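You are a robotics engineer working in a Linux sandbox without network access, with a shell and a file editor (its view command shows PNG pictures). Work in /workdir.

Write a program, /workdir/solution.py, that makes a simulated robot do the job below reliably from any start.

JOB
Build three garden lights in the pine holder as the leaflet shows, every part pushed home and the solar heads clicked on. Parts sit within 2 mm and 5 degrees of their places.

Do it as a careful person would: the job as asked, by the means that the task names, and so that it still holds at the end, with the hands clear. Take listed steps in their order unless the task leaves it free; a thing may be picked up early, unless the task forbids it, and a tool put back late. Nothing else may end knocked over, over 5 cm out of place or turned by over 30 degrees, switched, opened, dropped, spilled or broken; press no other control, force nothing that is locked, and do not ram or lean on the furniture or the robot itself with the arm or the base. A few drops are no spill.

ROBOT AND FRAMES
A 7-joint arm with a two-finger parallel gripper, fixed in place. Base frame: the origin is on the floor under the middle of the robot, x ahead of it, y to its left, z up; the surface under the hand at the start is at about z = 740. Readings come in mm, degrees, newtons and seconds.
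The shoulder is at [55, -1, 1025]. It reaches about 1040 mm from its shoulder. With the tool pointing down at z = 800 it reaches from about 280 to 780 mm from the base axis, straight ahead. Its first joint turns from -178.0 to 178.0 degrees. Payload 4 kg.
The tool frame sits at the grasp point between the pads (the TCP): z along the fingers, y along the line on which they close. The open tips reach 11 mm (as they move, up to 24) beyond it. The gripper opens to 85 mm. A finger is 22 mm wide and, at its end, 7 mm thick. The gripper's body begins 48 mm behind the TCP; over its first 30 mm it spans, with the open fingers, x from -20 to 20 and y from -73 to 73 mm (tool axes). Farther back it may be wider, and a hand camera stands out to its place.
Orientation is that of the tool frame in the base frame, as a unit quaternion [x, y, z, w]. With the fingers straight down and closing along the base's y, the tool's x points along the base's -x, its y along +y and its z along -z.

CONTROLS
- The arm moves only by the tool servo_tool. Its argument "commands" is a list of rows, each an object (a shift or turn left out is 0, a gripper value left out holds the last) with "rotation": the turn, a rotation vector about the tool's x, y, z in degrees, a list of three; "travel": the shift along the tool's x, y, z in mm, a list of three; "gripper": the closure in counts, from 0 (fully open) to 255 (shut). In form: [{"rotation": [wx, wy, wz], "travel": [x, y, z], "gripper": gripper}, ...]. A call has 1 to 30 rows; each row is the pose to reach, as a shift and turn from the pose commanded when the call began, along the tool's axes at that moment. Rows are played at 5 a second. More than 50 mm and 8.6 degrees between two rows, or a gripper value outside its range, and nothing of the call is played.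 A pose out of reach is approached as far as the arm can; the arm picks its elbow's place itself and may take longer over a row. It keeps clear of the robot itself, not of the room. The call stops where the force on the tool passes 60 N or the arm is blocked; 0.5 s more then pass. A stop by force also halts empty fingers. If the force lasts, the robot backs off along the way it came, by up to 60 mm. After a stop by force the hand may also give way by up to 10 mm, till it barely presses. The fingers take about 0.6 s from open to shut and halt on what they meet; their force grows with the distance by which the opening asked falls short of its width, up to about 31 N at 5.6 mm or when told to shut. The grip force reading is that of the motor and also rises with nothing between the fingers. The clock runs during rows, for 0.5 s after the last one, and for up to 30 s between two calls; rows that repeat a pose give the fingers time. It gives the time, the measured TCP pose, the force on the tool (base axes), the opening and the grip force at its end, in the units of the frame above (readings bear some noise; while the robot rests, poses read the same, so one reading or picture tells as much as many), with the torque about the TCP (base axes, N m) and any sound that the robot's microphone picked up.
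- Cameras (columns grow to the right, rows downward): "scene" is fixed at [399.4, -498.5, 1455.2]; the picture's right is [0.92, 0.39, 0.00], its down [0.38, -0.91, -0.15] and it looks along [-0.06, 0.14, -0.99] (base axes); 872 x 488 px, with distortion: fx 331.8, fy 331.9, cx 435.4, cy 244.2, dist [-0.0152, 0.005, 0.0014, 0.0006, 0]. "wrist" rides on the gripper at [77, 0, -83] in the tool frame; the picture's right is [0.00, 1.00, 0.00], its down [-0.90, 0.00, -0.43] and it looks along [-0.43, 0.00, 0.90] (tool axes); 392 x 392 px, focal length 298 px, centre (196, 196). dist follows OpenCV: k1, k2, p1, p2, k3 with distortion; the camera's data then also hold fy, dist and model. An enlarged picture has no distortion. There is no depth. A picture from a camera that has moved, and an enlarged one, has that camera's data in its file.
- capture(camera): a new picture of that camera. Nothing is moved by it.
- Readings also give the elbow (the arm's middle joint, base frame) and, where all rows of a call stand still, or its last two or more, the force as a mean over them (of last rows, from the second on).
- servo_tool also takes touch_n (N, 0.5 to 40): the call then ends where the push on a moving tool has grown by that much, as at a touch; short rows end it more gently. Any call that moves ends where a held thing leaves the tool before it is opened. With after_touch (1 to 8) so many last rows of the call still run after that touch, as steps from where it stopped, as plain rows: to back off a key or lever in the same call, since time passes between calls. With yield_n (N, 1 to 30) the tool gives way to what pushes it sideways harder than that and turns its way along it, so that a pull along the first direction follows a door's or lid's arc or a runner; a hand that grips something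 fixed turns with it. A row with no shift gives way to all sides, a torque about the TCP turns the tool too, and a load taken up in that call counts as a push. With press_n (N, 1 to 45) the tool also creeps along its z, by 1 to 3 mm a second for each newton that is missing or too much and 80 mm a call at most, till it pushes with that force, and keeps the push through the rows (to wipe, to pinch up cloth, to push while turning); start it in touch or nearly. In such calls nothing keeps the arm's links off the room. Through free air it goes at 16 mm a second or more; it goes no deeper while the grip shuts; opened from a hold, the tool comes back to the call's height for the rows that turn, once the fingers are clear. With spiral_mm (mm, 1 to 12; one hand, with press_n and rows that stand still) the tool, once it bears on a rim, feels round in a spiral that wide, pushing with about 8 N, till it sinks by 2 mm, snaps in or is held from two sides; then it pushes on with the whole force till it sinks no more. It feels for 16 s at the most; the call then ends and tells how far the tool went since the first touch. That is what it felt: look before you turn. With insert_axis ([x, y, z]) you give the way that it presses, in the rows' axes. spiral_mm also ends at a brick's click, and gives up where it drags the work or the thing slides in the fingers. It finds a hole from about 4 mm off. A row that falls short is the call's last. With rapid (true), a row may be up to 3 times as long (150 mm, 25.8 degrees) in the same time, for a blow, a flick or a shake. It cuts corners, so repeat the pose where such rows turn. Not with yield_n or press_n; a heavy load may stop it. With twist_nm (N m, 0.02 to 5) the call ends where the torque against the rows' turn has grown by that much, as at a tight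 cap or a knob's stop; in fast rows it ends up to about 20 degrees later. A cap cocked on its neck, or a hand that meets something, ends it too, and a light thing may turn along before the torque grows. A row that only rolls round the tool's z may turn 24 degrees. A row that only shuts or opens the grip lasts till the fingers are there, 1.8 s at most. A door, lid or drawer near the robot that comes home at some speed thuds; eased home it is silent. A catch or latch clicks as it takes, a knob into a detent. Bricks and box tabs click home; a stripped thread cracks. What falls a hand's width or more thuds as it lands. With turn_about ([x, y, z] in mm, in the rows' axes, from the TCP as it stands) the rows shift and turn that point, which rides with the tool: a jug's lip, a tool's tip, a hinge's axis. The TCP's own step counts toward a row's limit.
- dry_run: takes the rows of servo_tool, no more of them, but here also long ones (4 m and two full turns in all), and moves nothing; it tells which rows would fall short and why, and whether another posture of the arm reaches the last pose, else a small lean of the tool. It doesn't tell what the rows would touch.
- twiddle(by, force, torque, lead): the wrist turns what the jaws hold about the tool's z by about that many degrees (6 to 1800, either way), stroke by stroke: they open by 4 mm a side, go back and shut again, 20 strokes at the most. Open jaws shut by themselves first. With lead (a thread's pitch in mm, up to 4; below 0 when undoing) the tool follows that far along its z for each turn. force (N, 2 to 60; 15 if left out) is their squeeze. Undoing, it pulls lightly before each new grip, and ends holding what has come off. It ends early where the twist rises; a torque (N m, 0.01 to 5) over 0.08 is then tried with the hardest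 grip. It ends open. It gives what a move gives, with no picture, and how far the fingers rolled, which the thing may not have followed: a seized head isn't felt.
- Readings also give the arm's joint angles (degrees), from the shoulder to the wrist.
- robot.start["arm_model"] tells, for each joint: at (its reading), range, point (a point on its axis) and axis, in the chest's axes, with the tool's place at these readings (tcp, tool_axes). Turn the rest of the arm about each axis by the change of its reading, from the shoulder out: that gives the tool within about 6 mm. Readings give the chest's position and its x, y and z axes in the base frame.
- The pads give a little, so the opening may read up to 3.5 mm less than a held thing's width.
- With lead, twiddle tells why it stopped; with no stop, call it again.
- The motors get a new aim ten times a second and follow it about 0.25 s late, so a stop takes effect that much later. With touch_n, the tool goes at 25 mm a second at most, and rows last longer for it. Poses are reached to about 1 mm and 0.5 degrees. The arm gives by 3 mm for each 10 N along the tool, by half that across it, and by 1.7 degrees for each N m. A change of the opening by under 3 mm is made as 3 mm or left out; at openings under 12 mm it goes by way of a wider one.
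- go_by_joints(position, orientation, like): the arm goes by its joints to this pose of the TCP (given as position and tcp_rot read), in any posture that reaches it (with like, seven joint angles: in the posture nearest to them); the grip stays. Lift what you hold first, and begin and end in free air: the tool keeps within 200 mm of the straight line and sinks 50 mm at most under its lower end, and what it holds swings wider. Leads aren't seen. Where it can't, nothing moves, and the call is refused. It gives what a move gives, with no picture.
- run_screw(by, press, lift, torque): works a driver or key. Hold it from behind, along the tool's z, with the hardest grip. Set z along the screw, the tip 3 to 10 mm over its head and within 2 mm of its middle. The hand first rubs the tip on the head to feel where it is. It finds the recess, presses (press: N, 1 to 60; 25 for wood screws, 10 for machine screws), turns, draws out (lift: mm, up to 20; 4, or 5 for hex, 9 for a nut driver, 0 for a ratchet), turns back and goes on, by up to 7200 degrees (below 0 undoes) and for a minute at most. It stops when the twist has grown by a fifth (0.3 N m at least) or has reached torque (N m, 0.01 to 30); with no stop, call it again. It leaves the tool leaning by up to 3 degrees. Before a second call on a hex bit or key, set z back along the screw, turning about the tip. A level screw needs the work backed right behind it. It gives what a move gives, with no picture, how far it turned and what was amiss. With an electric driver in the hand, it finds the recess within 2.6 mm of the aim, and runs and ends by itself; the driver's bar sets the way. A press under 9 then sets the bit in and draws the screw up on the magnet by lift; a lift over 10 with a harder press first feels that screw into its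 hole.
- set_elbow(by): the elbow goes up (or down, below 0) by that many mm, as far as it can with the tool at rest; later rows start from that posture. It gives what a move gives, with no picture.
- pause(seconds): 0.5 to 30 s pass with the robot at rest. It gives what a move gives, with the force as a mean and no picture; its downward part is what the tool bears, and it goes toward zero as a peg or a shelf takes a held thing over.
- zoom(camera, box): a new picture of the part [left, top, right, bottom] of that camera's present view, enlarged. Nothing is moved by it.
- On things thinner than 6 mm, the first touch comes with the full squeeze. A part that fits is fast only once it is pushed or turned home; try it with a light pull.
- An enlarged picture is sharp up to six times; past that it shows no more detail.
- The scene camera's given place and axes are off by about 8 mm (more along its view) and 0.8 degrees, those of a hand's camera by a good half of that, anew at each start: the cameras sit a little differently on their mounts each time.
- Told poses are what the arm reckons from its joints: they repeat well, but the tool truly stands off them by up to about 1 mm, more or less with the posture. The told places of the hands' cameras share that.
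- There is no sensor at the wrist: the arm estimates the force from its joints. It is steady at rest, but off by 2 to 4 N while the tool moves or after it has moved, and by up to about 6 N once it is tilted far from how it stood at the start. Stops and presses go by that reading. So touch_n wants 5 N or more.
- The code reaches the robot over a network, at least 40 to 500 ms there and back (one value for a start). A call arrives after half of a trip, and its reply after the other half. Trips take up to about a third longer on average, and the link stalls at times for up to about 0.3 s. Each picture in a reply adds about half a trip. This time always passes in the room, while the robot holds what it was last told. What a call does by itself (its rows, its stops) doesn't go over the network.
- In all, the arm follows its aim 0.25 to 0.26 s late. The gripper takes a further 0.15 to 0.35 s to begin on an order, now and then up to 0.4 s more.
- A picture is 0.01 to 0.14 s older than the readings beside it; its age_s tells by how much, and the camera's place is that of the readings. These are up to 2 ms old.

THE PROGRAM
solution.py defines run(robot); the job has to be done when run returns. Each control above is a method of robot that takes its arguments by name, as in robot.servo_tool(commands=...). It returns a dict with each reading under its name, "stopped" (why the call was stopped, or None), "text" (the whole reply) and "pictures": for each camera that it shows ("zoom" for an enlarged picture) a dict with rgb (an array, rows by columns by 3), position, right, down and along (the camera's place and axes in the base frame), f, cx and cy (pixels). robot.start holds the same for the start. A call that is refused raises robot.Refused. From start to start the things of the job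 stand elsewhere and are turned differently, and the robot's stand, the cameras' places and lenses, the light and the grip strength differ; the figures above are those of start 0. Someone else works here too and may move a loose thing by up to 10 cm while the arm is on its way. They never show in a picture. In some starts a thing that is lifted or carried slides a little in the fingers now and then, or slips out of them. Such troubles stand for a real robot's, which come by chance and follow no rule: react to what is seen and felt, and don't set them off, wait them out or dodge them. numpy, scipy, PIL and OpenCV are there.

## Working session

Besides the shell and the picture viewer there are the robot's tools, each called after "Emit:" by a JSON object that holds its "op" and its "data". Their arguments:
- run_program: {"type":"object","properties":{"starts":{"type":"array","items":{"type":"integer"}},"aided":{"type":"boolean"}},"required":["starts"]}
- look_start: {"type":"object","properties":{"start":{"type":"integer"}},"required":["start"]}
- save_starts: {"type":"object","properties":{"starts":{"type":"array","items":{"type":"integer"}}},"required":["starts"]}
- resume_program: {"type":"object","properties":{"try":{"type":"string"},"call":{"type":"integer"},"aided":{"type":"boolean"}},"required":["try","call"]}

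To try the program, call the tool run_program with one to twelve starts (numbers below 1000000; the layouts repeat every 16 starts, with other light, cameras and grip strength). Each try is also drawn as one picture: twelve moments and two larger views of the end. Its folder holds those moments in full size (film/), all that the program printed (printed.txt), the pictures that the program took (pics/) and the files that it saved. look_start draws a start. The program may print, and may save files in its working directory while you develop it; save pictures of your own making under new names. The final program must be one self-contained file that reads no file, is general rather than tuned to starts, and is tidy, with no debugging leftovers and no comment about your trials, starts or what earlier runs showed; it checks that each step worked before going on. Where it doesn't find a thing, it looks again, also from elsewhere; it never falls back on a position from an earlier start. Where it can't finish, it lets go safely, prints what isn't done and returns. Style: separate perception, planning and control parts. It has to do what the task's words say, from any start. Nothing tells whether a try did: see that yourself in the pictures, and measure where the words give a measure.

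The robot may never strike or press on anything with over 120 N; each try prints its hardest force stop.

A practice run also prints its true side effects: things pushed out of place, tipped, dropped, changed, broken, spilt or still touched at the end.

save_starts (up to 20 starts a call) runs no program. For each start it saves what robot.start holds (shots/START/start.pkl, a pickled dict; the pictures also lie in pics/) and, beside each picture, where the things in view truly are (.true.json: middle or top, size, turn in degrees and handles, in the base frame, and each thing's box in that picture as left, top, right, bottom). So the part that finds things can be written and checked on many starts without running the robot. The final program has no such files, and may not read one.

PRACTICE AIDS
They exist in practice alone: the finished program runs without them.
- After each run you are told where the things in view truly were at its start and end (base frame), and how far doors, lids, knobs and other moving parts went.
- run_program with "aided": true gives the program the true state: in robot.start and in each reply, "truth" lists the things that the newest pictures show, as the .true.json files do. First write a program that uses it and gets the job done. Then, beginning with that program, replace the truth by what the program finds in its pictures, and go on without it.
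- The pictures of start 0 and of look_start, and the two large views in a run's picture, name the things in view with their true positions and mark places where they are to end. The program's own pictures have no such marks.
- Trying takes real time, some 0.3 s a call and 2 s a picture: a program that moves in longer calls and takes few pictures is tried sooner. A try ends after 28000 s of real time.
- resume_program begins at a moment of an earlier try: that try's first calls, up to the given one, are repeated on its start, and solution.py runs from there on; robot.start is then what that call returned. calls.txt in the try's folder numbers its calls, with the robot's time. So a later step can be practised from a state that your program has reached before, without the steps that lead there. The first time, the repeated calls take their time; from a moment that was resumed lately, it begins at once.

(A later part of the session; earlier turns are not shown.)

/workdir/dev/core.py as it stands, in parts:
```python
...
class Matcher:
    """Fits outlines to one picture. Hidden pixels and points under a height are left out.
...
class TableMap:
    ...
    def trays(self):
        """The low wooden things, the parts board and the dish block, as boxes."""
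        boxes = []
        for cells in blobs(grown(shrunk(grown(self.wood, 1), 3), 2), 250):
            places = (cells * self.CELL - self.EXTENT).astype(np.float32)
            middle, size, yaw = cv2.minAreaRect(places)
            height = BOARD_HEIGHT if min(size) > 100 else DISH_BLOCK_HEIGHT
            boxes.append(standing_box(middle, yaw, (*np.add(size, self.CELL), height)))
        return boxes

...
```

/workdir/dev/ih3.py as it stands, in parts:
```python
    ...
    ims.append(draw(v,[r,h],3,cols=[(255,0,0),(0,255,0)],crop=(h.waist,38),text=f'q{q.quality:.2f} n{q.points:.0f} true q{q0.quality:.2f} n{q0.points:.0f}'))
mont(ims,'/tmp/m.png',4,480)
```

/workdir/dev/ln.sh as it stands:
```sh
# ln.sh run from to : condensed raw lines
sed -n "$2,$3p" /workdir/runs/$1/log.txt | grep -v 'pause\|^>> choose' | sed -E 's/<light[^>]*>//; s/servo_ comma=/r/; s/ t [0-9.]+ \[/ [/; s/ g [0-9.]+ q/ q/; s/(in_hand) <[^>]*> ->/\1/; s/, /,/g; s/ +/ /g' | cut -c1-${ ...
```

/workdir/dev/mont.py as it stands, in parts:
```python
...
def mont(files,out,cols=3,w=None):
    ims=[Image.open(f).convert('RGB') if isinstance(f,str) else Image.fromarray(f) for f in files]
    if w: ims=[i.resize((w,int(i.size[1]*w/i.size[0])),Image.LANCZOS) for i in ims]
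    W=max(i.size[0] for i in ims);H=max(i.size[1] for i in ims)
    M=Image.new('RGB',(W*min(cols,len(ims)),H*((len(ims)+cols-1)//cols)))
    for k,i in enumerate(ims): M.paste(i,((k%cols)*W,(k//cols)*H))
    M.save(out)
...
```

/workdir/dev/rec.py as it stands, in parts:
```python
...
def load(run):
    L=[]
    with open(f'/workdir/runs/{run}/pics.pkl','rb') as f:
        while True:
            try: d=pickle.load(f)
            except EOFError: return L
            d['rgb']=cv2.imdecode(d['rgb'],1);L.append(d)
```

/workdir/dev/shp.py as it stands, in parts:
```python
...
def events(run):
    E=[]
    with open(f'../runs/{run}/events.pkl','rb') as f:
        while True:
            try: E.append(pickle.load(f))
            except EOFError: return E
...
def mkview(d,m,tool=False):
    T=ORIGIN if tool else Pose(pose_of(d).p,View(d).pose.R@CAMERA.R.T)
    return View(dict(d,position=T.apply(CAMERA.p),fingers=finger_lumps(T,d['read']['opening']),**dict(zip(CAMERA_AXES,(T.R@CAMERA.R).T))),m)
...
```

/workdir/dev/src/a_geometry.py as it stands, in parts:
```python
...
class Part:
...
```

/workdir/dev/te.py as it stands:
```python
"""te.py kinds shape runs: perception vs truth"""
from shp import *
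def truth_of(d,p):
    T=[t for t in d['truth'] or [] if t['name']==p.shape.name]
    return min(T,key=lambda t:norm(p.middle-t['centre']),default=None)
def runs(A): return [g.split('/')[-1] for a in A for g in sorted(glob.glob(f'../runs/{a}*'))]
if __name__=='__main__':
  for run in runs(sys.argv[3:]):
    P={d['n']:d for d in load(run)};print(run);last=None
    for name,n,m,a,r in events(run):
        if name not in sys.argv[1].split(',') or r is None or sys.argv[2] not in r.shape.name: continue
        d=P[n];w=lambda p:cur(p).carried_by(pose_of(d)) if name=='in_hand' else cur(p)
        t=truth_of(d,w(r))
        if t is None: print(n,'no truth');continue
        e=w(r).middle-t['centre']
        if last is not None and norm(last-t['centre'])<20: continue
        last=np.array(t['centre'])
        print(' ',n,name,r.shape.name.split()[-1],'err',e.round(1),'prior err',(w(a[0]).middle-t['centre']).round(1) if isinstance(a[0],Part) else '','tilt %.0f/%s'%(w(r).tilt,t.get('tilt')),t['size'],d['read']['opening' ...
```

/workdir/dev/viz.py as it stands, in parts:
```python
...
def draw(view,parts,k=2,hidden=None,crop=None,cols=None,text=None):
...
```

View /workdir/runs/019_start69/film.png

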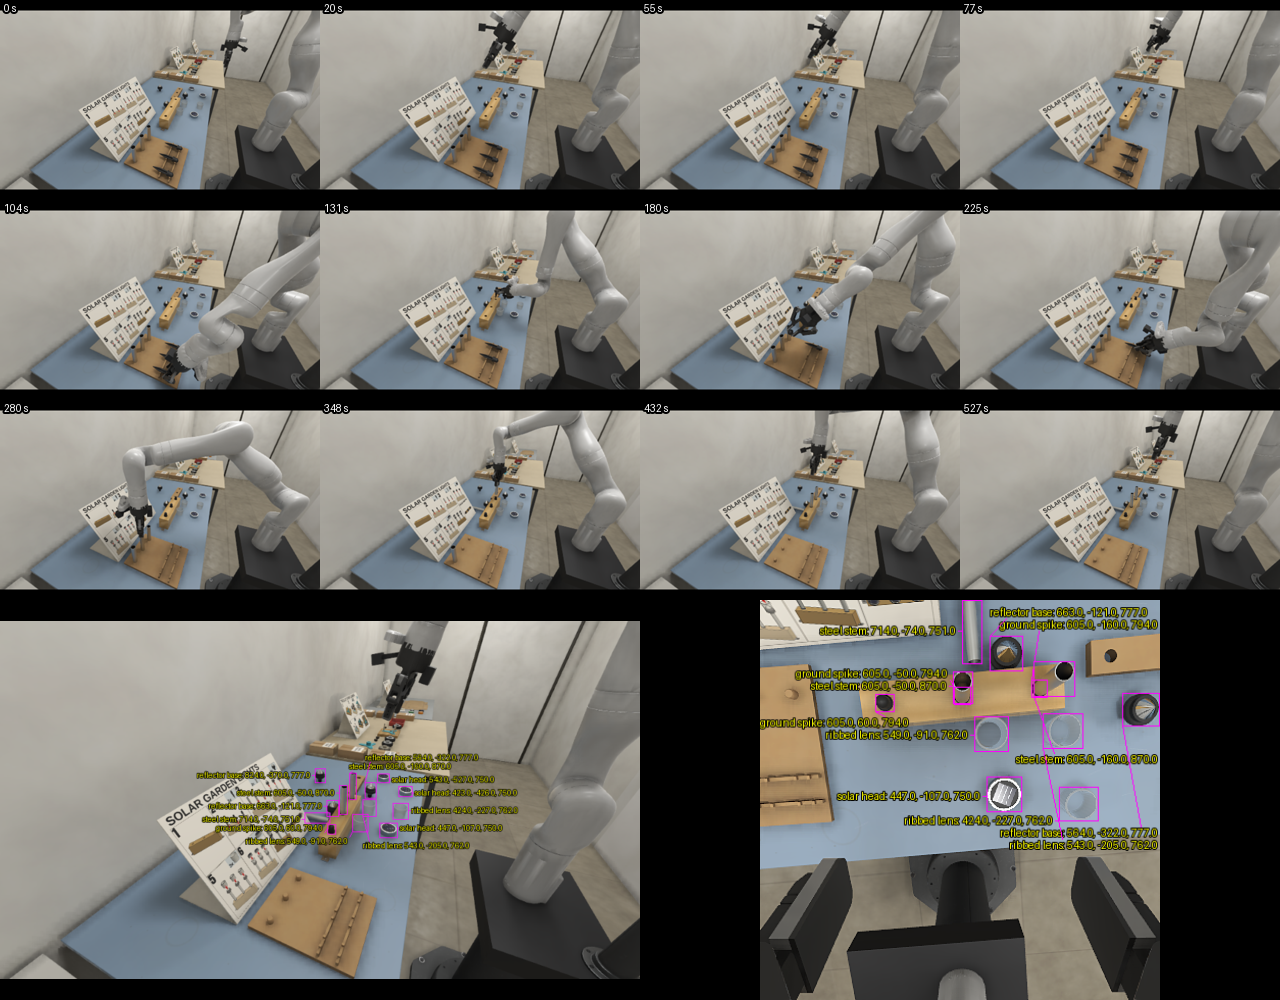

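```bash
cd /workdir/dev; ./ln.sh 019_start66 150 460 200 | grep -v '^#' | cut -c1-210 | head -120
```

```text
 = locate <spike m[ 479.5 -119.3 773. ] t89.9 y148> -> <spike m[ 478.5 -119. 773.2] t90.0 y148> spike90:0.70 0.1s
 = locate <spike m[ 478.5 -119. 773.2] t90.0 y148> -> <spike m[ 478.5 -119.1 773.5] t90.1 y148> spike90:0.70 0.1s
 = in_hand <spike m[14.8 -0.2 28.8] t120.2 y180> 0.9s
 = choose_seating -> <hold c64 <[ 415.1 -376.5 841.1] yaw30 lean-60> <spike m[ 400. -385.2 813.8] t0.0 y123>> 0.9s
>> insert 30.000000000000007
 = in_hand <spike m[18.2 -0. 28.3] t113.0 y180> 0.8s
 = in_hand <spike m[18.8 -0. 27.6] t112.0 y180> 0.7s
 = in_hand <spike m[19.7 -0. 26.6] t111.5 y180> 0.8s
 = in_hand <spike m[19.2 -0.1 26.5] t110.7 y180> 0.8s
 = in_hand <spike m[19.4 -0. 26.2] t110.0 y180> 0.8s
 = in_hand <spike m[19.4 -0. 26.5] t110.8 y180> 0.8s
 = in_hand <spike m[19.6 -0. 26.9] t111.7 y180> 0.6s
 = in_hand <spike m[19.7 -0.1 26.6] t111.4 y180> 0.7s
 = insert 30.000000000000007 -> False 6.5s
>> lay_over 
 = in_hand <spike m[19.8 -0.1 26.3] t110.8 y180> 0.6s
>> let_go 
>> fetch 
 = next_grasp -> <hold c75 <[ 52. -590.7 768.1] yaw-90 lean39> <spike m[ 52. -620. 749.4] t84.5 y90>> 0.8s
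 = locate <spike m[ 52. -620. 749.4] t84.5 y90> -> <spike m[ 52.7 -622.3 749.6] t84.6 y91> spike85:0.83 0.1s
 = locate <spike m[ 52.7 -622.3 749.6] t84.6 y91> -> <spike m[ 52.8 -622.3 749.8] t84.9 y91> spike85:0.81 0.1s
 = in_hand <spike m[11. -0.1 32.8] t134.7 y180> 1.0s
 = choose_seating -> <hold c56 <[ 396. -400.2 844.3] yaw-105 lean-45> <spike m[ 400. -385.2 813.4] t0.0 y-115>> 1.1s
>> insert 255.0
 = in_hand <spike m[11. -0.1 32.8] t134.8 y180> 0.7s
 = insert 255.0 -> True 0.9s
>> let_go 
 = on_light -> <spike m[ 399.2 -387.5 796.2] t0.0 y-116> spike0:0.89 0.2s
>> finish <spike m[ 399.2 -387.5 796.2] t0.0 y-116>
>> fetch 
 = next_grasp -> <hold c1 <[ 635.7 -133.7 847. ] yaw0 lean0> <stem m[ 635.8 -133.8 802. ] t0.2 y118>> 1.4s
 = locate <stem m[ 635.8 -133.8 802. ] t0.2 y118> -> None stem0:0.10 0.1s
 = identify True [ 635.8 -133.8 802. ] -> q0.34<stem m[ 591.9 -109.4 762.4] t90.0 y140> stem90:0.37 stem90:0.34 stem0:0.22 1.6s
 = find_near <stem m[ 635.8 -133.8 802. ] t0.2 y118> -> None stem90:0.37 stem90:0.34 stem0:0.22 1.6s
!! fetch the steel stem is not where it was
>> recover 
>> look_round [ 636. -133.9 927.3]
 = identify False [ 544.9 -121.8 770. ] -> q0.40<stem m[ 539.1 -120.9 802. ] t0.0 y-81> stem0:0.40 lens0:0.25 base0:0.19 0.2s
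 = identify False [ 489.3 -227.3 770. ] -> q0.49<stem m[ 495.6 -218.4 802. ] t0.3 y-52> stem0:0.49 stem0:0.48 lens0:0.25 0.3s
 = identify False [ 452.7 -254.1 770. ] -> q0.37<stem m[ 491.8 -221. 802. ] t0.4 y-67> stem0:0.47 stem0:0.37 lens0:0.26 0.2s
 = identify False [ 593.3 -148.9 770. ] -> q0.26<lens m[ 563.4 -131.6 774.5] t0.0 y41> lens0:0.26 stem0:0.24 head0:0.21 0.2s
 = identify False [ 536.5 -222. 770. ] -> q0.30<stem m[ 514. -231.4 802. ] t0.3 y163> stem0:0.30 lens0:0.22 base0:0.19 0.2s
 = identify False [ 355.3 -181.2 770. ] -> q0.22<head m[ 358.9 -163.7 750. ] t0.0 y-121> lens0:0.25 base0:0.24 base0:0.23 0.3s
 = identify False [526.2 -86.6 770. ] -> q0.41<stem m[ 538.9 -120.8 802. ] t0.1 y-23> stem0:0.41 lens0:0.24 base0:0.18 0.1s
 = identify False [ 401.2 -220.1 770. ] -> q0.17<lens m[ 413.4 -185. 774.5] t0.0 y-28> lens0:0.19 base0:0.17 lens0:0.17 0.4s
 = identify False [491.5 -42.9 770. ] -> q0.28<stem m[473.6 -39.4 802. ] t0.2 y-156> stem0:0.28 stem0:0.27 lens0:0.26 0.3s
 = identify False [ 581.6 -198.4 770. ] -> q0.19<lens m[ 562.7 -181.3 774.4] t0.0 y155> lens0:0.19 stem0:0.15 base0:0.12 0.2s
 = identify True [ 544.9 -121.8 770. ] -> q0.48<stem m[ 576.5 -127.3 762.4] t90.0 y140> stem90:0.48 stem0:0.40 0.9s
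 = identify True [ 489.3 -227.3 770. ] -> q0.49<stem m[ 495.6 -218.4 802. ] t0.3 y-52> stem0:0.49 stem0:0.48 stem90:0.39 1.5s
 = identify True [ 452.7 -254.1 770. ] -> q0.37<stem m[ 491.8 -221. 802. ] t0.4 y-67> stem0:0.47 stem0:0.37 stem90:0.36 1.3s
 = identify True [ 593.3 -148.9 770. ] -> q0.46<stem m[ 576.7 -127.4 762.3] t90.0 y-40> stem90:0.46 stem0:0.24 0.7s
 = identify True [ 536.5 -222. 770. ] -> q0.34<stem m[ 504.3 -212.9 762.4] t90.0 y-141> stem90:0.34 stem0:0.30 0.8s
 = identify True [ 355.3 -181.2 770. ] -> q0.38<stem m[ 325.5 -151.5 750.5] t90.1 y140> stem90:0.38 stem90:0.37 stem0:0.20 1.4s
 = identify True [526.2 -86.6 770. ] -> q0.41<stem m[ 538.9 -120.8 802. ] t0.1 y-23> stem0:0.41 stem90:0.35 0.7s
 = identify True [ 401.2 -220.1 770. ] -> q0.31<stem m[ 417.3 -227.9 750.4] t90.0 y-40> stem90:0.31 stem90:0.31 stem0:0.15 1.5s
 = identify True [491.5 -42.9 770. ] -> q0.35<stem m[452.9 -70.4 762.4] t90.0 y-130> stem90:0.35 stem90:0.35 stem0:0.28 1.7s
 = identify True [ 581.6 -198.4 770. ] -> q0.40<stem m[ 580.4 -181.4 762.3] t89.9 y51> stem90:0.40 stem0:0.15 0.7s
>> survey 
 = identify False [ 540.6 -134.8 770. ] -> q0.39<stem m[ 539.3 -119.9 802. ] t0.2 y93> stem0:0.39 lens0:0.21 head0:0.19 0.2s
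 = identify False [ 594.5 -147.7 770. ] -> q0.30<stem m[ 579.3 -127.5 802. ] t0.1 y114> stem0:0.30 lens0:0.25 base0:0.21 0.1s
 = identify False [ 529.1 -216.4 770. ] -> q0.30<stem m[ 522.8 -198. 802. ] t0.0 y-17> stem0:0.30 head0:0.23 lens0:0.21 0.1s
 = identify False [ 371.5 -191.7 770. ] -> q0.21<lens m[ 378.4 -155.9 774.5] t0.2 y150> base0:0.25 base0:0.23 lens0:0.22 0.3s
 = identify False [498.6 -44.8 770. ] -> q0.24<lens m[468.9 -47.1 774.5] t0.2 y-7> lens0:0.24 lens0:0.23 base0:0.22 0.3s
 = identify False [553.4 -88.9 770. ] -> q0.35<stem m[ 539.1 -119.5 802. ] t0.1 y111> stem0:0.35 lens0:0.22 head0:0.17 0.2s
 = identify False [ 575.9 -200.1 770. ] -> q0.20<lens m[ 565.9 -174.1 774.5] t0.1 y-139> lens0:0.20 stem0:0.18 base0:0.14 0.2s
 = identify False [ 549.4 -113.1 770. ] -> q0.35<stem m[ 538. -122.6 802. ] t0.1 y12> stem0:0.35 lens0:0.21 base0:0.21 0.1s
 = identify False [ 478.8 -228.3 770. ] -> q0.72<stem m[ 475.7 -252.3 790. ] t0.4 y169> stem0:0.72 stem0:0.71 lens0:0.22 0.3s
 = identify False [ 492.5 -207.3 770. ] -> q0.40<stem m[ 493.8 -220.7 802. ] t0.2 y32> stem0:0.46 stem0:0.40 base0:0.22 0.3s
 = identify False [ 588. -152.5 770. ] -> q0.24<stem m[ 567.4 -146.3 802. ] t0.0 y-116> stem0:0.24 base0:0.23 lens0:0.22 0.2s
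 = identify False [518.1 -75.8 770. ] -> q0.31<stem m[ 538.2 -122.6 802. ] t0.1 y-1> stem0:0.31 base0:0.14 head0:0.08 0.2s
 = identify False [ 488.5 -281.9 770. ] -> q0.27<lens m[ 494.7 -267.9 762.5] t0.0 y-66> stem0:0.74 stem0:0.73 lens0:0.27 0.3s
 = identify False [ 342.5 -172.7 770. ] -> q0.23<base m[ 365.5 -168.8 777. ] t0.1 y6> lens0:0.26 lens0:0.24 base0:0.23 0.4s
 = identify False [ 410.3 -233.7 770. ] -> q0.17<lens m[ 401.9 -198.9 762.5] t0.0 y-34> stem0:0.28 base0:0.20 base0:0.19 0.2s
 = identify False [ 571.6 -212.5 770. ] -> q0.25<lens m[ 558.2 -193. 774.5] t0.0 y137> lens0:0.25 base0:0.15 head0:0.15 0.1s
 = identify False [ 268.5 -371.8 770. ] -> q0.70<head m[ 264.8 -369.9 749.8] t0.2 y152> lens0:0.81 head0:0.70 base0:0.40 0.2s
 = identify False [ 236.4 -716.8 770. ] -> q0.83<base m[ 238.7 -715.7 777. ] t0.0 y-137> base0:0.83 base0:0.48 lens0:0.38 0.3s
 = identify False [ 409.9 -658. 770. ] -> q0.83<base m[ 409.8 -656.8 777. ] t0.0 y-106> base0:0.83 lens0:0.49 head0:0.45 0.3s
 = identify False [ 479.5 -291.8 770. ] -> q0.28<lens m[ 481.5 -283.7 762.5] t0.1 y-149> lens0:0.28 head0:0.27 head0:0.26 0.3s
 = identify False [ 355.8 -202.3 770. ] -> q0.19<base m[ 356.5 -176.5 777. ] t0.0 y-129> lens0:0.24 lens0:0.24 head0:0.21 0.4s
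 = identify False [ 410.9 -248.1 770. ] -> q0.19<lens m[ 442.1 -247.1 762.5] t0.1 y170> lens0:0.19 lens0:0.16 head0:0.14 0.2s
 = identify False [ 197.2 -319.9 770. ] -> q0.65<lens m[ 191.2 -318.2 762.5] t0.0 y173> lens0:0.65 head0:0.40 base0:0.28 0.1s
 = identify False [ 36.6 -504.7 770. ] -> q0.77<head m[ 34.1 -504.3 749.8] t0.2 y159> lens0:0.85 head0:0.77 base0:0.46 0.1s
 = identify False [ -83.7 -714.4 770. ] -> q0.79<head m[ -89.1 -718.5 749.9] t0.3 y-157> head0:0.79 lens1:0.78 base0:0.41 0.1s
 = identify False [ 172.2 -532.6 770. ] -> q0.80<base m[ 169.4 -533.8 777. ] t0.0 y-179> base0:0.80 head0:0.51 lens0:0.40 0.1s
 = identify False [ 106.4 -418.3 770. ] -> q0.64<lens m[ 99.8 -414.3 762.5] t0.1 y76> lens0:0.64 head0:0.42 base0:0.35 0.2s
 = identify False [ -80.2 -611. 770. ] -> q0.66<lens m[ -80.9 -606.4 762.4] t0.1 y-111> lens0:0.66 head0:0.38 base0:0.26 0.2s
 = identify False [ 202.1 -668.3 770. ] -> q0.27<stem m[ 190.2 -637.8 812. ] t0.1 y-128> stem0:0.30 stem0:0.27 lens0:0.26 0.3s
 = identify True [ 540.6 -134.8 770. ] -> q0.39<stem m[ 539.3 -119.9 802. ] t0.2 y93> stem0:0.39 stem90:0.35 0.9s
 = identify True [ 594.5 -147.7 770. ] -> q0.42<stem m[ 580.8 -179.4 762.4] t90.0 y-130> stem90:0.42 stem0:0.30 0.8s
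 = identify True [ 529.1 -216.4 770. ] -> q0.47<stem m[ 494.2 -225.1 762.4] t90.0 y43> stem90:0.47 stem0:0.30 0.6s
 = identify True [ 371.5 -191.7 770. ] -> q0.39<stem m[ 361.8 -211.9 750.4] t90.0 y140> stem90:0.41 stem90:0.39 stem0:0.17 1.8s
 = identify True [498.6 -44.8 770. ] -> q0.33<stem m[518.9 -78.4 762.4] t90.0 y140> stem90:0.34 stem90:0.33 stem0:0.14 2.0s
 = identify True [553.4 -88.9 770. ] -> q0.35<stem m[ 539.1 -119.5 802. ] t0.1 y111> stem0:0.35 stem90:0.29 0.8s
 = identify True [ 575.9 -200.1 770. ] -> q0.43<stem m[ 580.7 -179.5 762.4] t89.9 y-130> stem90:0.43 stem0:0.18 0.9s
 = identify True [ 549.4 -113.1 770. ] -> q0.36<stem m[ 554.8 -127. 762.4] t90.0 y-59> stem90:0.36 stem0:0.35 0.8s
 = identify True [ 492.5 -207.3 770. ] -> q0.40<stem m[ 493.8 -220.7 802. ] t0.2 y32> stem0:0.46 stem0:0.40 stem90:0.27 1.8s
 = identify True [ 588. -152.5 770. ] -> q0.38<stem m[ 573.3 -129.3 762.4] t90.1 y141> stem90:0.38 stem0:0.24 0.8s
 = identify True [518.1 -75.8 770. ] -> q0.31<stem m[ 538.2 -122.6 802. ] t0.1 y-1> stem0:0.31 stem90:0.26 0.6s
 = identify True [ 488.5 -281.9 770. ] -> q0.42<stem m[ 513.8 -261.5 750.4] t90.0 y50> stem0:0.74 stem0:0.73 stem90:0.42 1.9s
 = identify True [ 342.5 -172.7 770. ] -> q0.42<stem m[ 363.9 -137.2 750.4] t90.0 y-130> stem90:0.42 stem90:0.37 stem0:0.21 1.5s
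 = identify True [ 410.3 -233.7 770. ] -> q0.32<stem m[ 402.9 -216.6 750.4] t90.0 y140> stem90:0.36 stem90:0.32 stem0:0.28 1.6s
 = identify True [ 571.6 -212.5 770. ] -> q0.32<stem m[ 580.4 -182. 762.4] t90.0 y50> stem90:0.32 stem0:0.13 0.8s
 = identify True [ 479.5 -291.8 770. ] -> q0.42<stem m[ 459. -266.4 750.4] t89.9 y-40> stem90:0.44 stem90:0.42 stem0:0.26 1.3s
 = identify True [ 355.8 -202.3 770. ] -> q0.33<stem m[ 364.9 -184.1 750.4] t90.0 y141> stem90:0.33 stem90:0.31 stem0:0.15 1.5s
 = identify True [ 410.9 -248.1 770. ] -> q0.30<stem m[ 403.5 -244.3 750.4] t90.0 y140> stem90:0.30 stem90:0.30 stem0:0.11 2.3s
 = identify True [ 202.1 -668.3 770. ] -> q0.45<stem m[ 184.1 -682.7 772.4] t89.9 y45> stem90:0.45 stem90:0.43 stem0:0.30 1.6s
 = identify False [ 492. -208. 770.] -> q0.39<stem m[ 494.4 -220.9 802. ] t0.2 y97> stem0:0.39 lens0:0.21 base0:0.17 0.1s
 = identify False [ 552.8 -127.2 770. ] -> q0.32<stem m[ 538.3 -122.8 802. ] t0.1 y-2> stem0:0.32 stem0:0.32 lens0:0.22 0.4s
 = identify False [533.9 -95.8 770. ] -> q0.33<stem m[ 538.2 -122.9 802. ] t0.1 y68> stem0:0.35 stem0:0.33 base0:0.19 0.3s
 = identify False [ 537.7 -135.8 770. ] -> q0.37<stem m[ 538.8 -119.4 802. ] t0.0 y-58> stem0:0.37 lens0:0.26 head0:0.22 0.2s
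 = identify False [ 508.2 -212.8 770. ] -> q0.27<stem m[ 524.3 -199.2 802. ] t0.1 y-29> stem0:0.27 lens0:0.19 base0:0.18 0.1s
 = identify False [ 567.3 -141.6 770. ] -> q0.29<stem m[ 578.6 -127.3 802. ] t0.1 y-65> stem0:0.30 stem0:0.29 lens0:0.24 0.3s
 = identify True [ 492. -208. 770.] -> q0.39<stem m[ 494.4 -220.9 802. ] t0.2 y97> stem0:0.39 stem90:0.23 0.8s
 = identify True [ 552.8 -127.2 770. ] -> q0.32<stem m[ 538.3 -122.8 802. ] t0.1 y-2> stem90:0.38 stem0:0.32 stem0:0.32 1.8s
 = identify True [533.9 -95.8 770. ] -> q0.36<stem m[ 547.8 -112.4 762.3] t89.9 y-61> stem90:0.36 stem0:0.35 stem0:0.33 2.0s
 = identify True [ 537.7 -135.8 770. ] -> q0.37<stem m[ 538.8 -119.4 802. ] t0.0 y-58> stem0:0.37 stem90:0.34 0.9s
 = identify True [ 508.2 -212.8 770. ] -> q0.52<stem m[ 494.1 -224.8 762.4] t90.0 y43> stem90:0.52 stem0:0.27 0.8s
 = identify True [ 567.3 -141.6 770. ] -> q0.43<stem m[ 580.6 -179.2 762.4] t90.0 y-130> stem90:0.45 stem90:0.43 stem0:0.30 1.9s
 = identify False [ 546.6 -136.8 770. ] -> q0.41<stem m[ 536.3 -119.2 802. ] t0.0 y-64> stem0:0.41 lens0:0.24 head0:0.20 0.2s
 = identify False [ 504. -245.5 770. ] -> q0.23<lens m[ 491.7 -254.6 774.5] t0.1 y-103> stem0:0.68 stem0:0.65 base0:0.24 0.3s
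```

View /workdir/runs/019_start66/film.png

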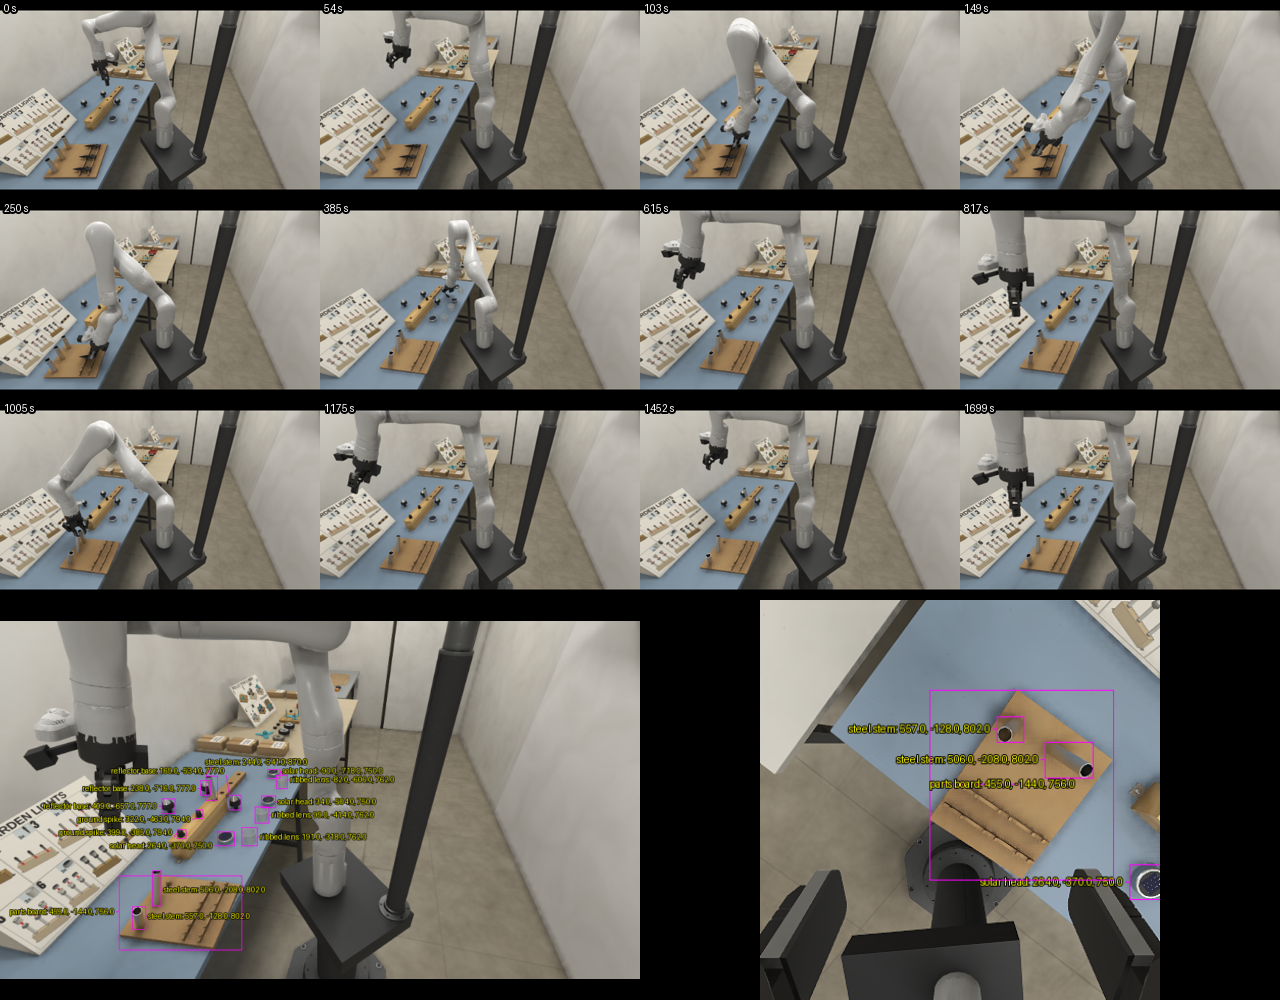

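View /workdir/runs/019_start64/film.png

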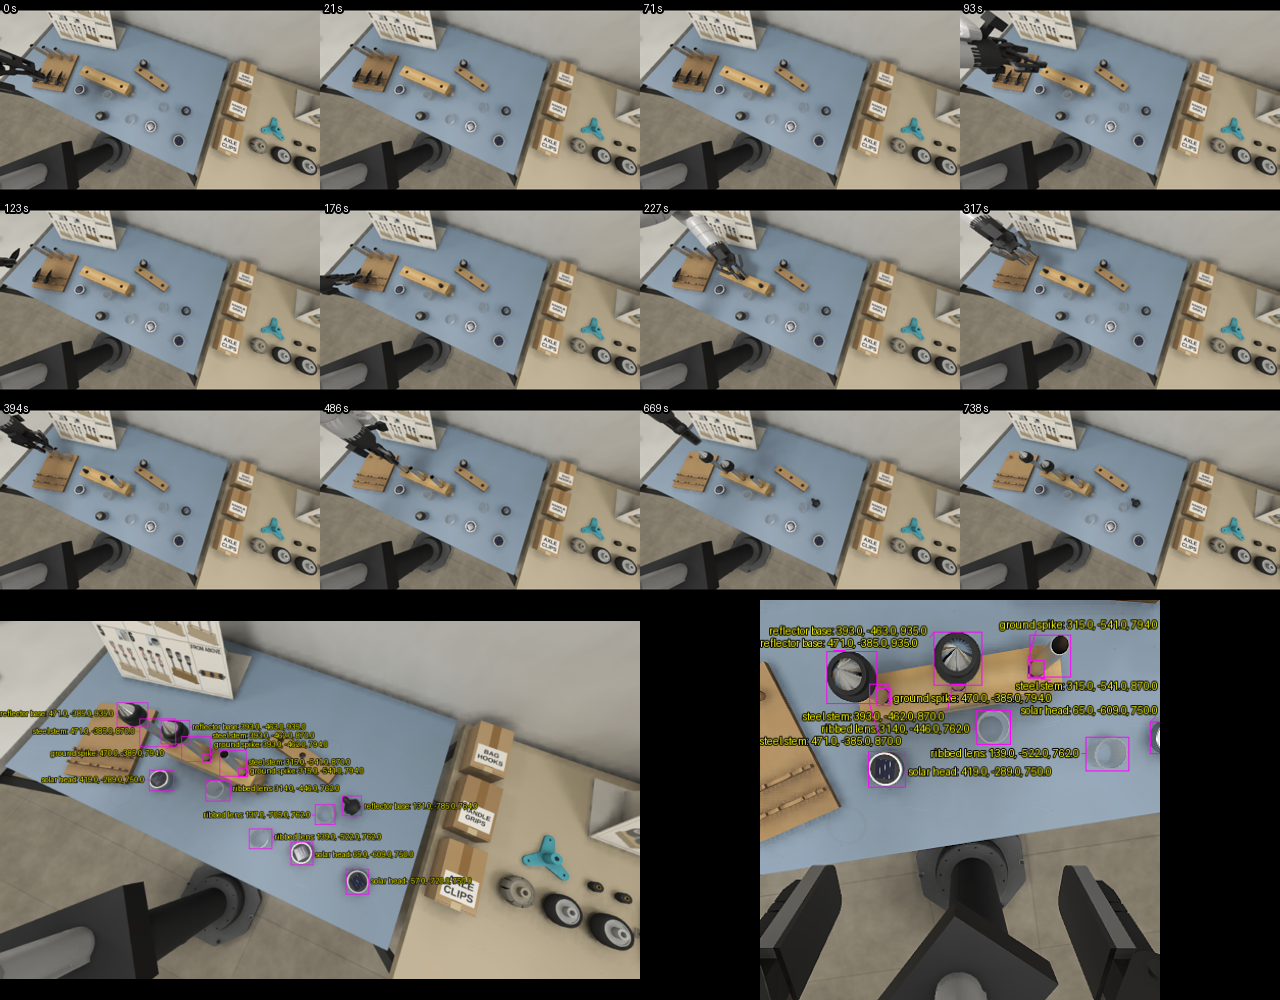

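```bash
cd /workdir/dev; rm -f /tmp/m.png; python - <<'E'
from te import *
run='019_start66';L=load(run);last=None
for d in L:
    T=[(t['name'][-5:],t['centre'],t.get('tilt')) for t in d['truth'] or [] if t['name'] in('parts board',)]
    if T and T!=last: print(d['n'],T,[(t['centre'],t.get('tilt')) for t in d['truth'] if t['name']=='steel stem']);last=T
P={d['n']:d for d in L};E=events(run);ims=[]
I=[e for e in E if e[0]=='identify']
S=[e for e in I if e[4] is not None and e[4].shape.name=='steel stem'][:3]+[e for e in I if e[1]>200][:5]
for name,n,m,a,r in S:
    v=mkview(P[n],m);T=[Part(STEM,np.array(t['centre'])-50*UP,UP) for t in P[n]['truth'] if t['name']=='steel stem']
    q=[Matcher(v,t.middle).fit([t],(3,3,0),AT_REST) for t in T]
    ims.append(draw(v,[x.part for x in q],2));cv2.putText(ims[-1],f'#{n} '+' '.join('%.2f/%d'%(x.quality,x.points) for x in q),(5,30),0,1,(255,255,0),2)
mont(ims,'/tmp/m.png',4,450)
E
```

```text
17 [('board', [526.0, -148.0, 756.0], 0)] [([635.0, -134.0, 802.0], 0), ([598.0, -193.0, 802.0], 0), ([561.0, -253.0, 802.0], 0)]
167 [('board', [455.0, -144.0, 756.0], 0)] [([551.0, -132.0, 802.0], 23), ([507.0, -209.0, 802.0], 22), ([477.0, -253.0, 802.0], 0)]
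```

View /tmp/m.png

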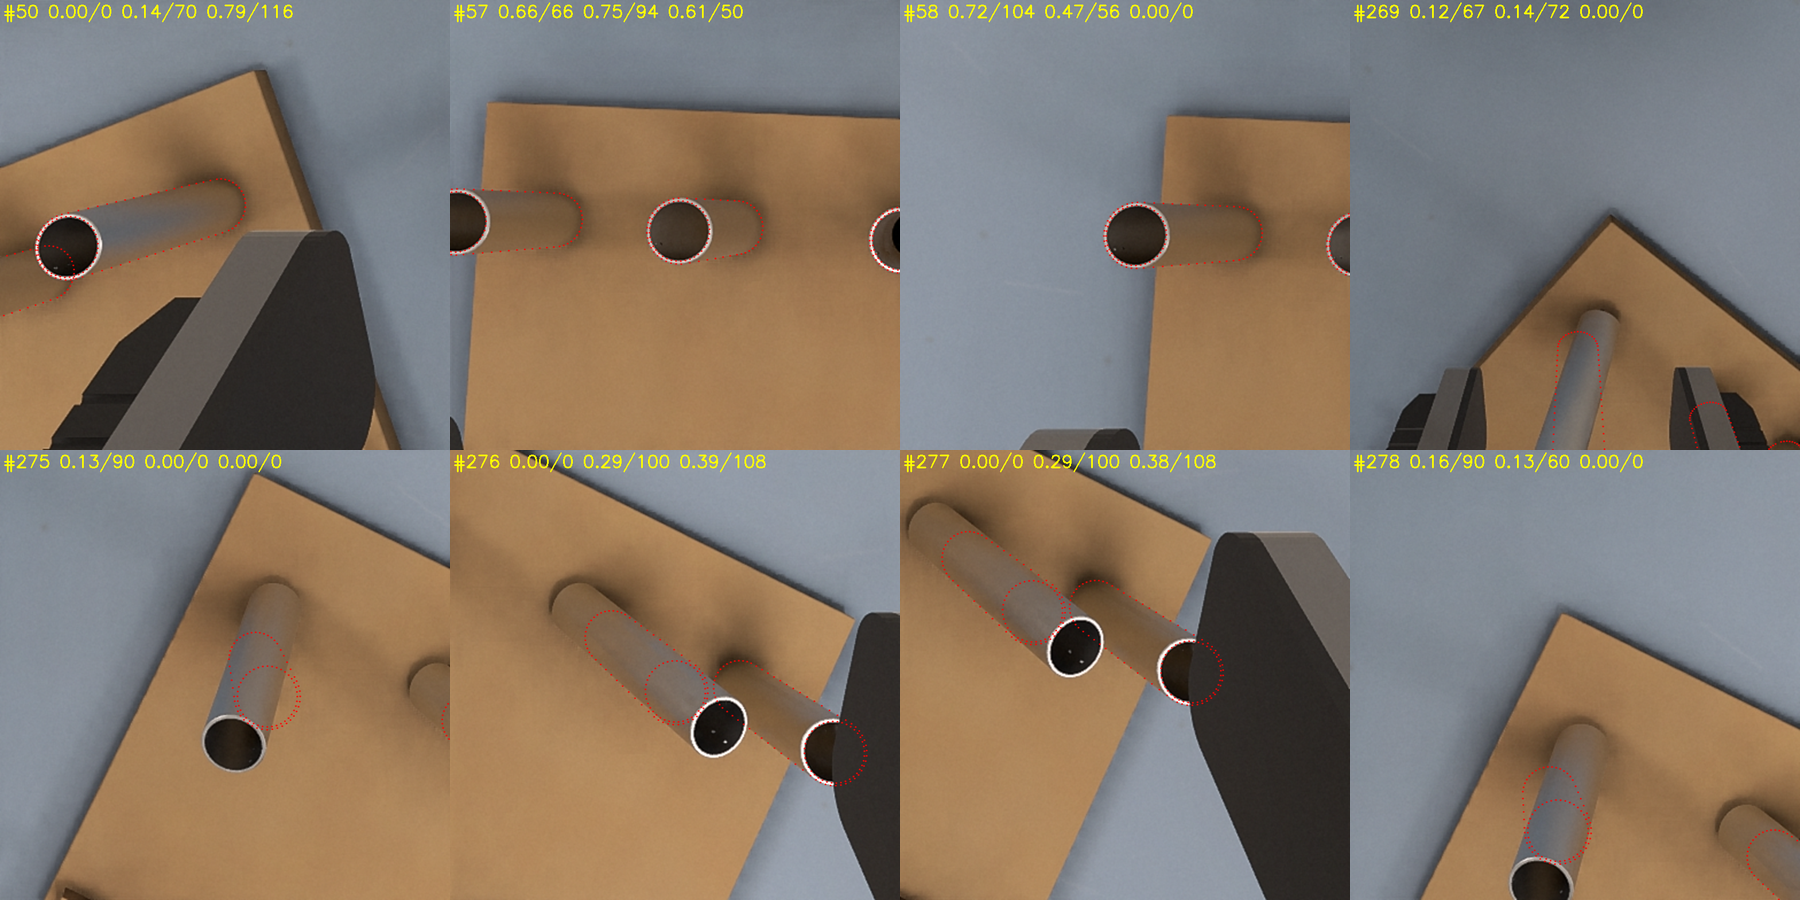

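```bash
cd /workdir/dev; ./ln.sh 019_start66 156 190 200; rm -f /tmp/m.png; python - <<'E'
from te import *
L=load('019_start66');S=[d for d in L if 148<d['n']<176]
for d in S: print(d['n'],[(t['name'][-5:],t['centre'],t.get('tilt')) for t in d['truth'] if t['name'] in('parts board','steel stem','ground spike')])
mont([d['rgb'] for d in S],'/tmp/m.png',5,380)
E
```

```text
#147 r2 [456.0,-104.8,831.2] F [-0.9,-1.4,1.0] o 40.4 q [-14,27,-12,139,-55,-23,30] 
#149 r10 touch=7.0 [456.3,-104.7,791.6] F [-0.5,0.6,2.8] o 40.4 q [-18,36,-17,140,-45,-32,20] 
#151 r2 [454.9,-105.3,790.8] F [0.0,0.7,1.8] o 40.4 q [-18,36,-16,140,-45,-32,21] 
 = locate <spike m[ 478.5 -119. 773.2] t90.0 y148> -> <spike m[ 478.5 -119.1 773.5] t90.1 y148> spike90:0.70 0.1s
#154 r3 [455.1,-105.3,790.9] F [-0.1,0.5,2.0] o 22.8 q [-18,36,-17,140,-45,-32,21] 
#155 r8 [455.1,-105.3,871.1] F [-0.2,0.2,-1.5] o 22.8 q [-4,18,2,137,-79,-12,55] 
 = in_hand <spike m[14.8 -0.2 28.8] t120.2 y180> 0.9s
 = choose_seating -> <hold c64 <[ 415.1 -376.5 841.1] yaw30 lean-60> <spike m[ 400. -385.2 813.8] t0.0 y123>> 0.9s
>> insert 30.000000000000007
#158 go_by_joints {'position': [469.9,-39.78,883.89],'like': [-4.5,15.33,1.1,135.38,-7.54,1.0,-15.46],'orientation': [0.94,-0.24,0.24,-0.04]} REFUSED it found no way there; nothing moved
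#159 r6 [469.8,-39.1,884.2] F [-1.1,-1.0,0.6] o 22.8 q [-2,15,4,136,-64,1,41] 
#160 go_by_ [454.2,-105.9,906.3] F [-2.2,-0.3,-1.1] o 22.8 q [-4,12,2,134,-119,-13,97] 
#161 go_by_joints {'position': [485.29,-322.83,919.12],'like': [-13.91,36.49,0.0,97.45,54.08,57.42,-21.54],'orientation': [0.93,-0.0,-0.06,0.36]} REFUSED it found no way there; nothing moved
#162 r20 [485.5,-323.4,919.6] F [-1.8,0.1,0.3] o 22.8 q [-36,42,-36,96,-109,-76,148] 
#163 go_by_joints {'position': [415.14,-376.47,911.3],'like': [-22.43,60.61,0.0,60.95,44.33,100.64,43.23],'orientation': [0.84,0.22,-0.48,0.13]} REFUSED it found no way there; nothing moved
#164 r30 [444.6,-348.4,865.6] F [-0.9,-1.2,0.4] o 22.8 q [-3,65,45,64,3,84,71] 
#165 r4 [414.7,-376.0,911.6] F [-0.1,-1.0,-0.2] o 22.8 q [-2,68,52,62,8,89,68] 
 = in_hand <spike m[18.2 -0. 28.3] t113.0 y180> 0.8s
#168 r4 [416.5,-376.0,906.1] F [-0.5,-0.3,1.1] o 22.8 q [-2,73,53,59,10,92,66] 
#170 r2 [416.0,-376.0,902.6] F [-0.8,-1.6,0.6] o 22.8 q [-2,73,52,59,10,92,66] 
#172 r2 [417.4,-375.8,899.8] F [-1.1,-1.9,0.6] o 22.8 q [-2,74,52,59,10,92,66] 
#174 r2 [416.1,-375.3,899.7] F [-1.3,-3.0,0.8] o 22.8 q [-2,74,52,59,10,92,66] 
#176 r30 touch=7.0 [415.7,-375.6,885.2] F [-0.8,-2.5,2.1] o 22.8 q [-2,75,52,59,10,92,65] stopped in row 10: the force on the tool changed by as much 
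#177 r4 [415.7,-375.2,899.9] F [-0.4,-2.2,0.1] o 22.8 q [-2,74,52,59,10,92,66] 
153 [('spike', [322.0, -463.0, 794.0], 0), (' stem', [635.0, -134.0, 802.0], 0), ('spike', [479.0, -119.0, 773.0], 90), (' stem', [598.0, -193.0, 802.0], 0), ('spike', [245.0, -541.0, 794.0], 0), (' stem', [561.0, -253.0, 802.0], 0), ('board', [526.0, -148.0, 756.0], 0)]
157 [('spike', [322.0, -463.0, 794.0], 0), (' stem', [635.0, -134.0, 802.0], 0), ('spike', [479.0, -119.0, 853.0], 90), (' stem', [598.0, -193.0, 802.0], 0), ('spike', [245.0, -541.0, 794.0], 0), (' stem', [561.0, -253.0, 802.0], 0), ('board', [526.0, -148.0, 756.0], 0)]
167 [('spike', [322.0, -463.0, 794.0], 0), (' stem', [551.0, -132.0, 802.0], 23), ('spike', [408.0, -380.0, 886.0], 25), (' stem', [507.0, -209.0, 802.0], 22), ('spike', [245.0, -541.0, 794.0], 0), (' stem', [477.0, -253.0, 802.0], 0), ('board', [455.0, -144.0, 756.0], 0)]
```

View /tmp/m.png

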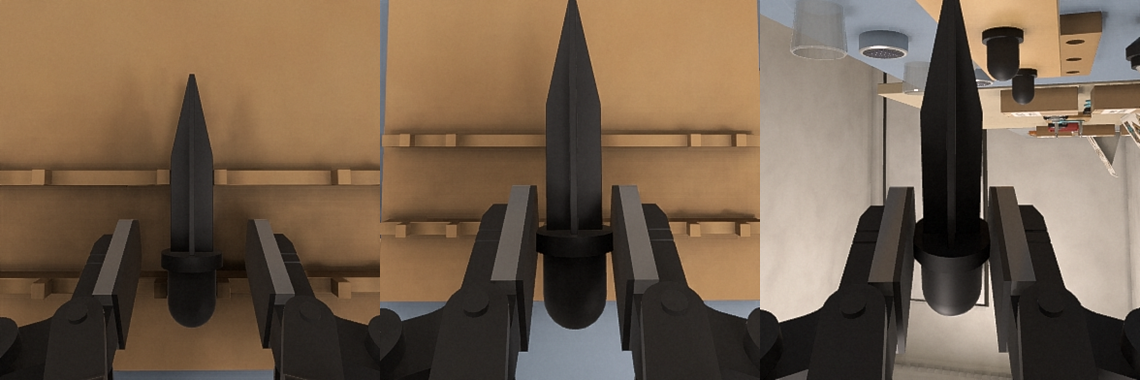

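```bash
cd /workdir/dev; cat gj.py; cat rec.py | head -50; head -5 ../runs/019_start66/calls.txt | cut -c1-300; grep -n '^15[89]\|^16[0-5]' ../runs/019_start66/calls.txt | cut -c1-260
```

```text
"""durations of go_by_joints against joint change"""
from te import *
import re
D=[]
for run in runs(sys.argv[1:]):
    prev=None
    for l in open(f'../runs/{run}/log.txt'):
        g=re.search(r' t ([0-9.]+) .* o ([0-9.]+) g ([0-9.]+) q (\[[^]]*\])',l)
        if not g:
            if not l.startswith('#') : pl=l
            continue
        t=float(g.group(1));q=np.array(eval(g.group(4)),float)
        if 'go_by' in l and prev is not None and pl.startswith('#'): D.append((np.abs(q-prev).max(),t-pt,run,l.split()[0],float(g.group(3)),prev.astype(int).tolist(),q.astype(int).tolist()))
        prev,pt,pl=q,t,l
A=np.array([d[:2] for d in D]);c=np.polyfit(A[:,0],A[:,1],1)
for _ in range(3): r=A[:,1]-np.polyval(c,A[:,0]);k=abs(r)<max(.4,r.std());c=np.polyfit(A[k,0],A[k,1],1)
print(len(D),c,np.median(abs(r)))
for d,x in zip(D,r):
    if abs(x)>.7: print('%.1f'%x,*d[2:])
"""dev proxy: logs calls, keeps pictures with truth"""
import pickle,time,numpy as np,cv2
class Rec:
    def __init__(s,robot):
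        s.r=robot;s.start=robot.start;s.Refused=robot.Refused;s.f=open('log.txt','w');s.n=0;s.last=robot.start;s.pf=open('pics.pkl','wb');s.t0=time.time();s.truth=robot.start.get('truth');s.tag=''
    def say(s,*a): print(*a,file=s.f,flush=True)
    def __getattr__(s,name):
        def call(**k):
            s.n+=1
            kk={a:(len(b) if a=='commands' else np.round(b,2).tolist() if isinstance(b,(list,float)) else b) for a,b in k.items()}
            try: r=getattr(s.r,name)(**k)
            except s.r.Refused as e: s.say(f'#{s.n}',name,kk,'REFUSED',e);raise
            if 'position' in r:
                s.last=r
                ex={a:b for a,b in r.items() if a not in('text','truth','pictures','elbow','chest position','chest axes',"joints allow a turn about the tool's z of",'time_s','position','tcp_rot','ft_force','mean force','moment','opening','gripper_force','joint angles','stopped') and not a.startswith('stopped in')}
                s.say(f'#{s.n}',name[:6],*[f'{a[:5]}={b}' for a,b in kk.items() if a not in('position','orientation','like')],'t',r['time_s'],r['position'],'F',r['ft_force'],'o',r['opening'],'g',r['gripper_force'],'q',[int(round(x)) for x in r['joint angles']],(r['stopped'] or '')[:60],ex or '')
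            for cam,c in r.get('pictures',{}).items():
                s.truth=r.get('truth');c['n']=s.n
                d=dict(c);d['rgb']=cv2.imencode('.png',c['rgb'])[1];d.update(n=s.n,cam=cam,tag=s.tag,truth=r.get('truth'),read={a:s.last[a] for a in('position','tcp_rot','opening','joint angles')})
                pickle.dump(d,s.pf);s.pf.flush()
            return r
        return call
def load(run):
    L=[]
    with open(f'/workdir/runs/{run}/pics.pkl','rb') as f:
        while True:
            try: d=pickle.load(f)
            except EOFError: return L
            d['rgb']=cv2.imdecode(d['rgb'],1);L.append(d)
1 0.1 s capture
2 7.2 s go_by_joints
3 9.7 s go_by_joints
4 10.8 s pause
5 10.8 s capture
158:158 265.0 s go_by_joints
159:159 270.1 s servo_tool
160:160 277.6 s servo_tool
161:161 279.0 s servo_tool
162:162 280.1 s pause
163:163 280.1 s zoom
164:164 282.4 s servo_tool
165:165 283.5 s pause
```

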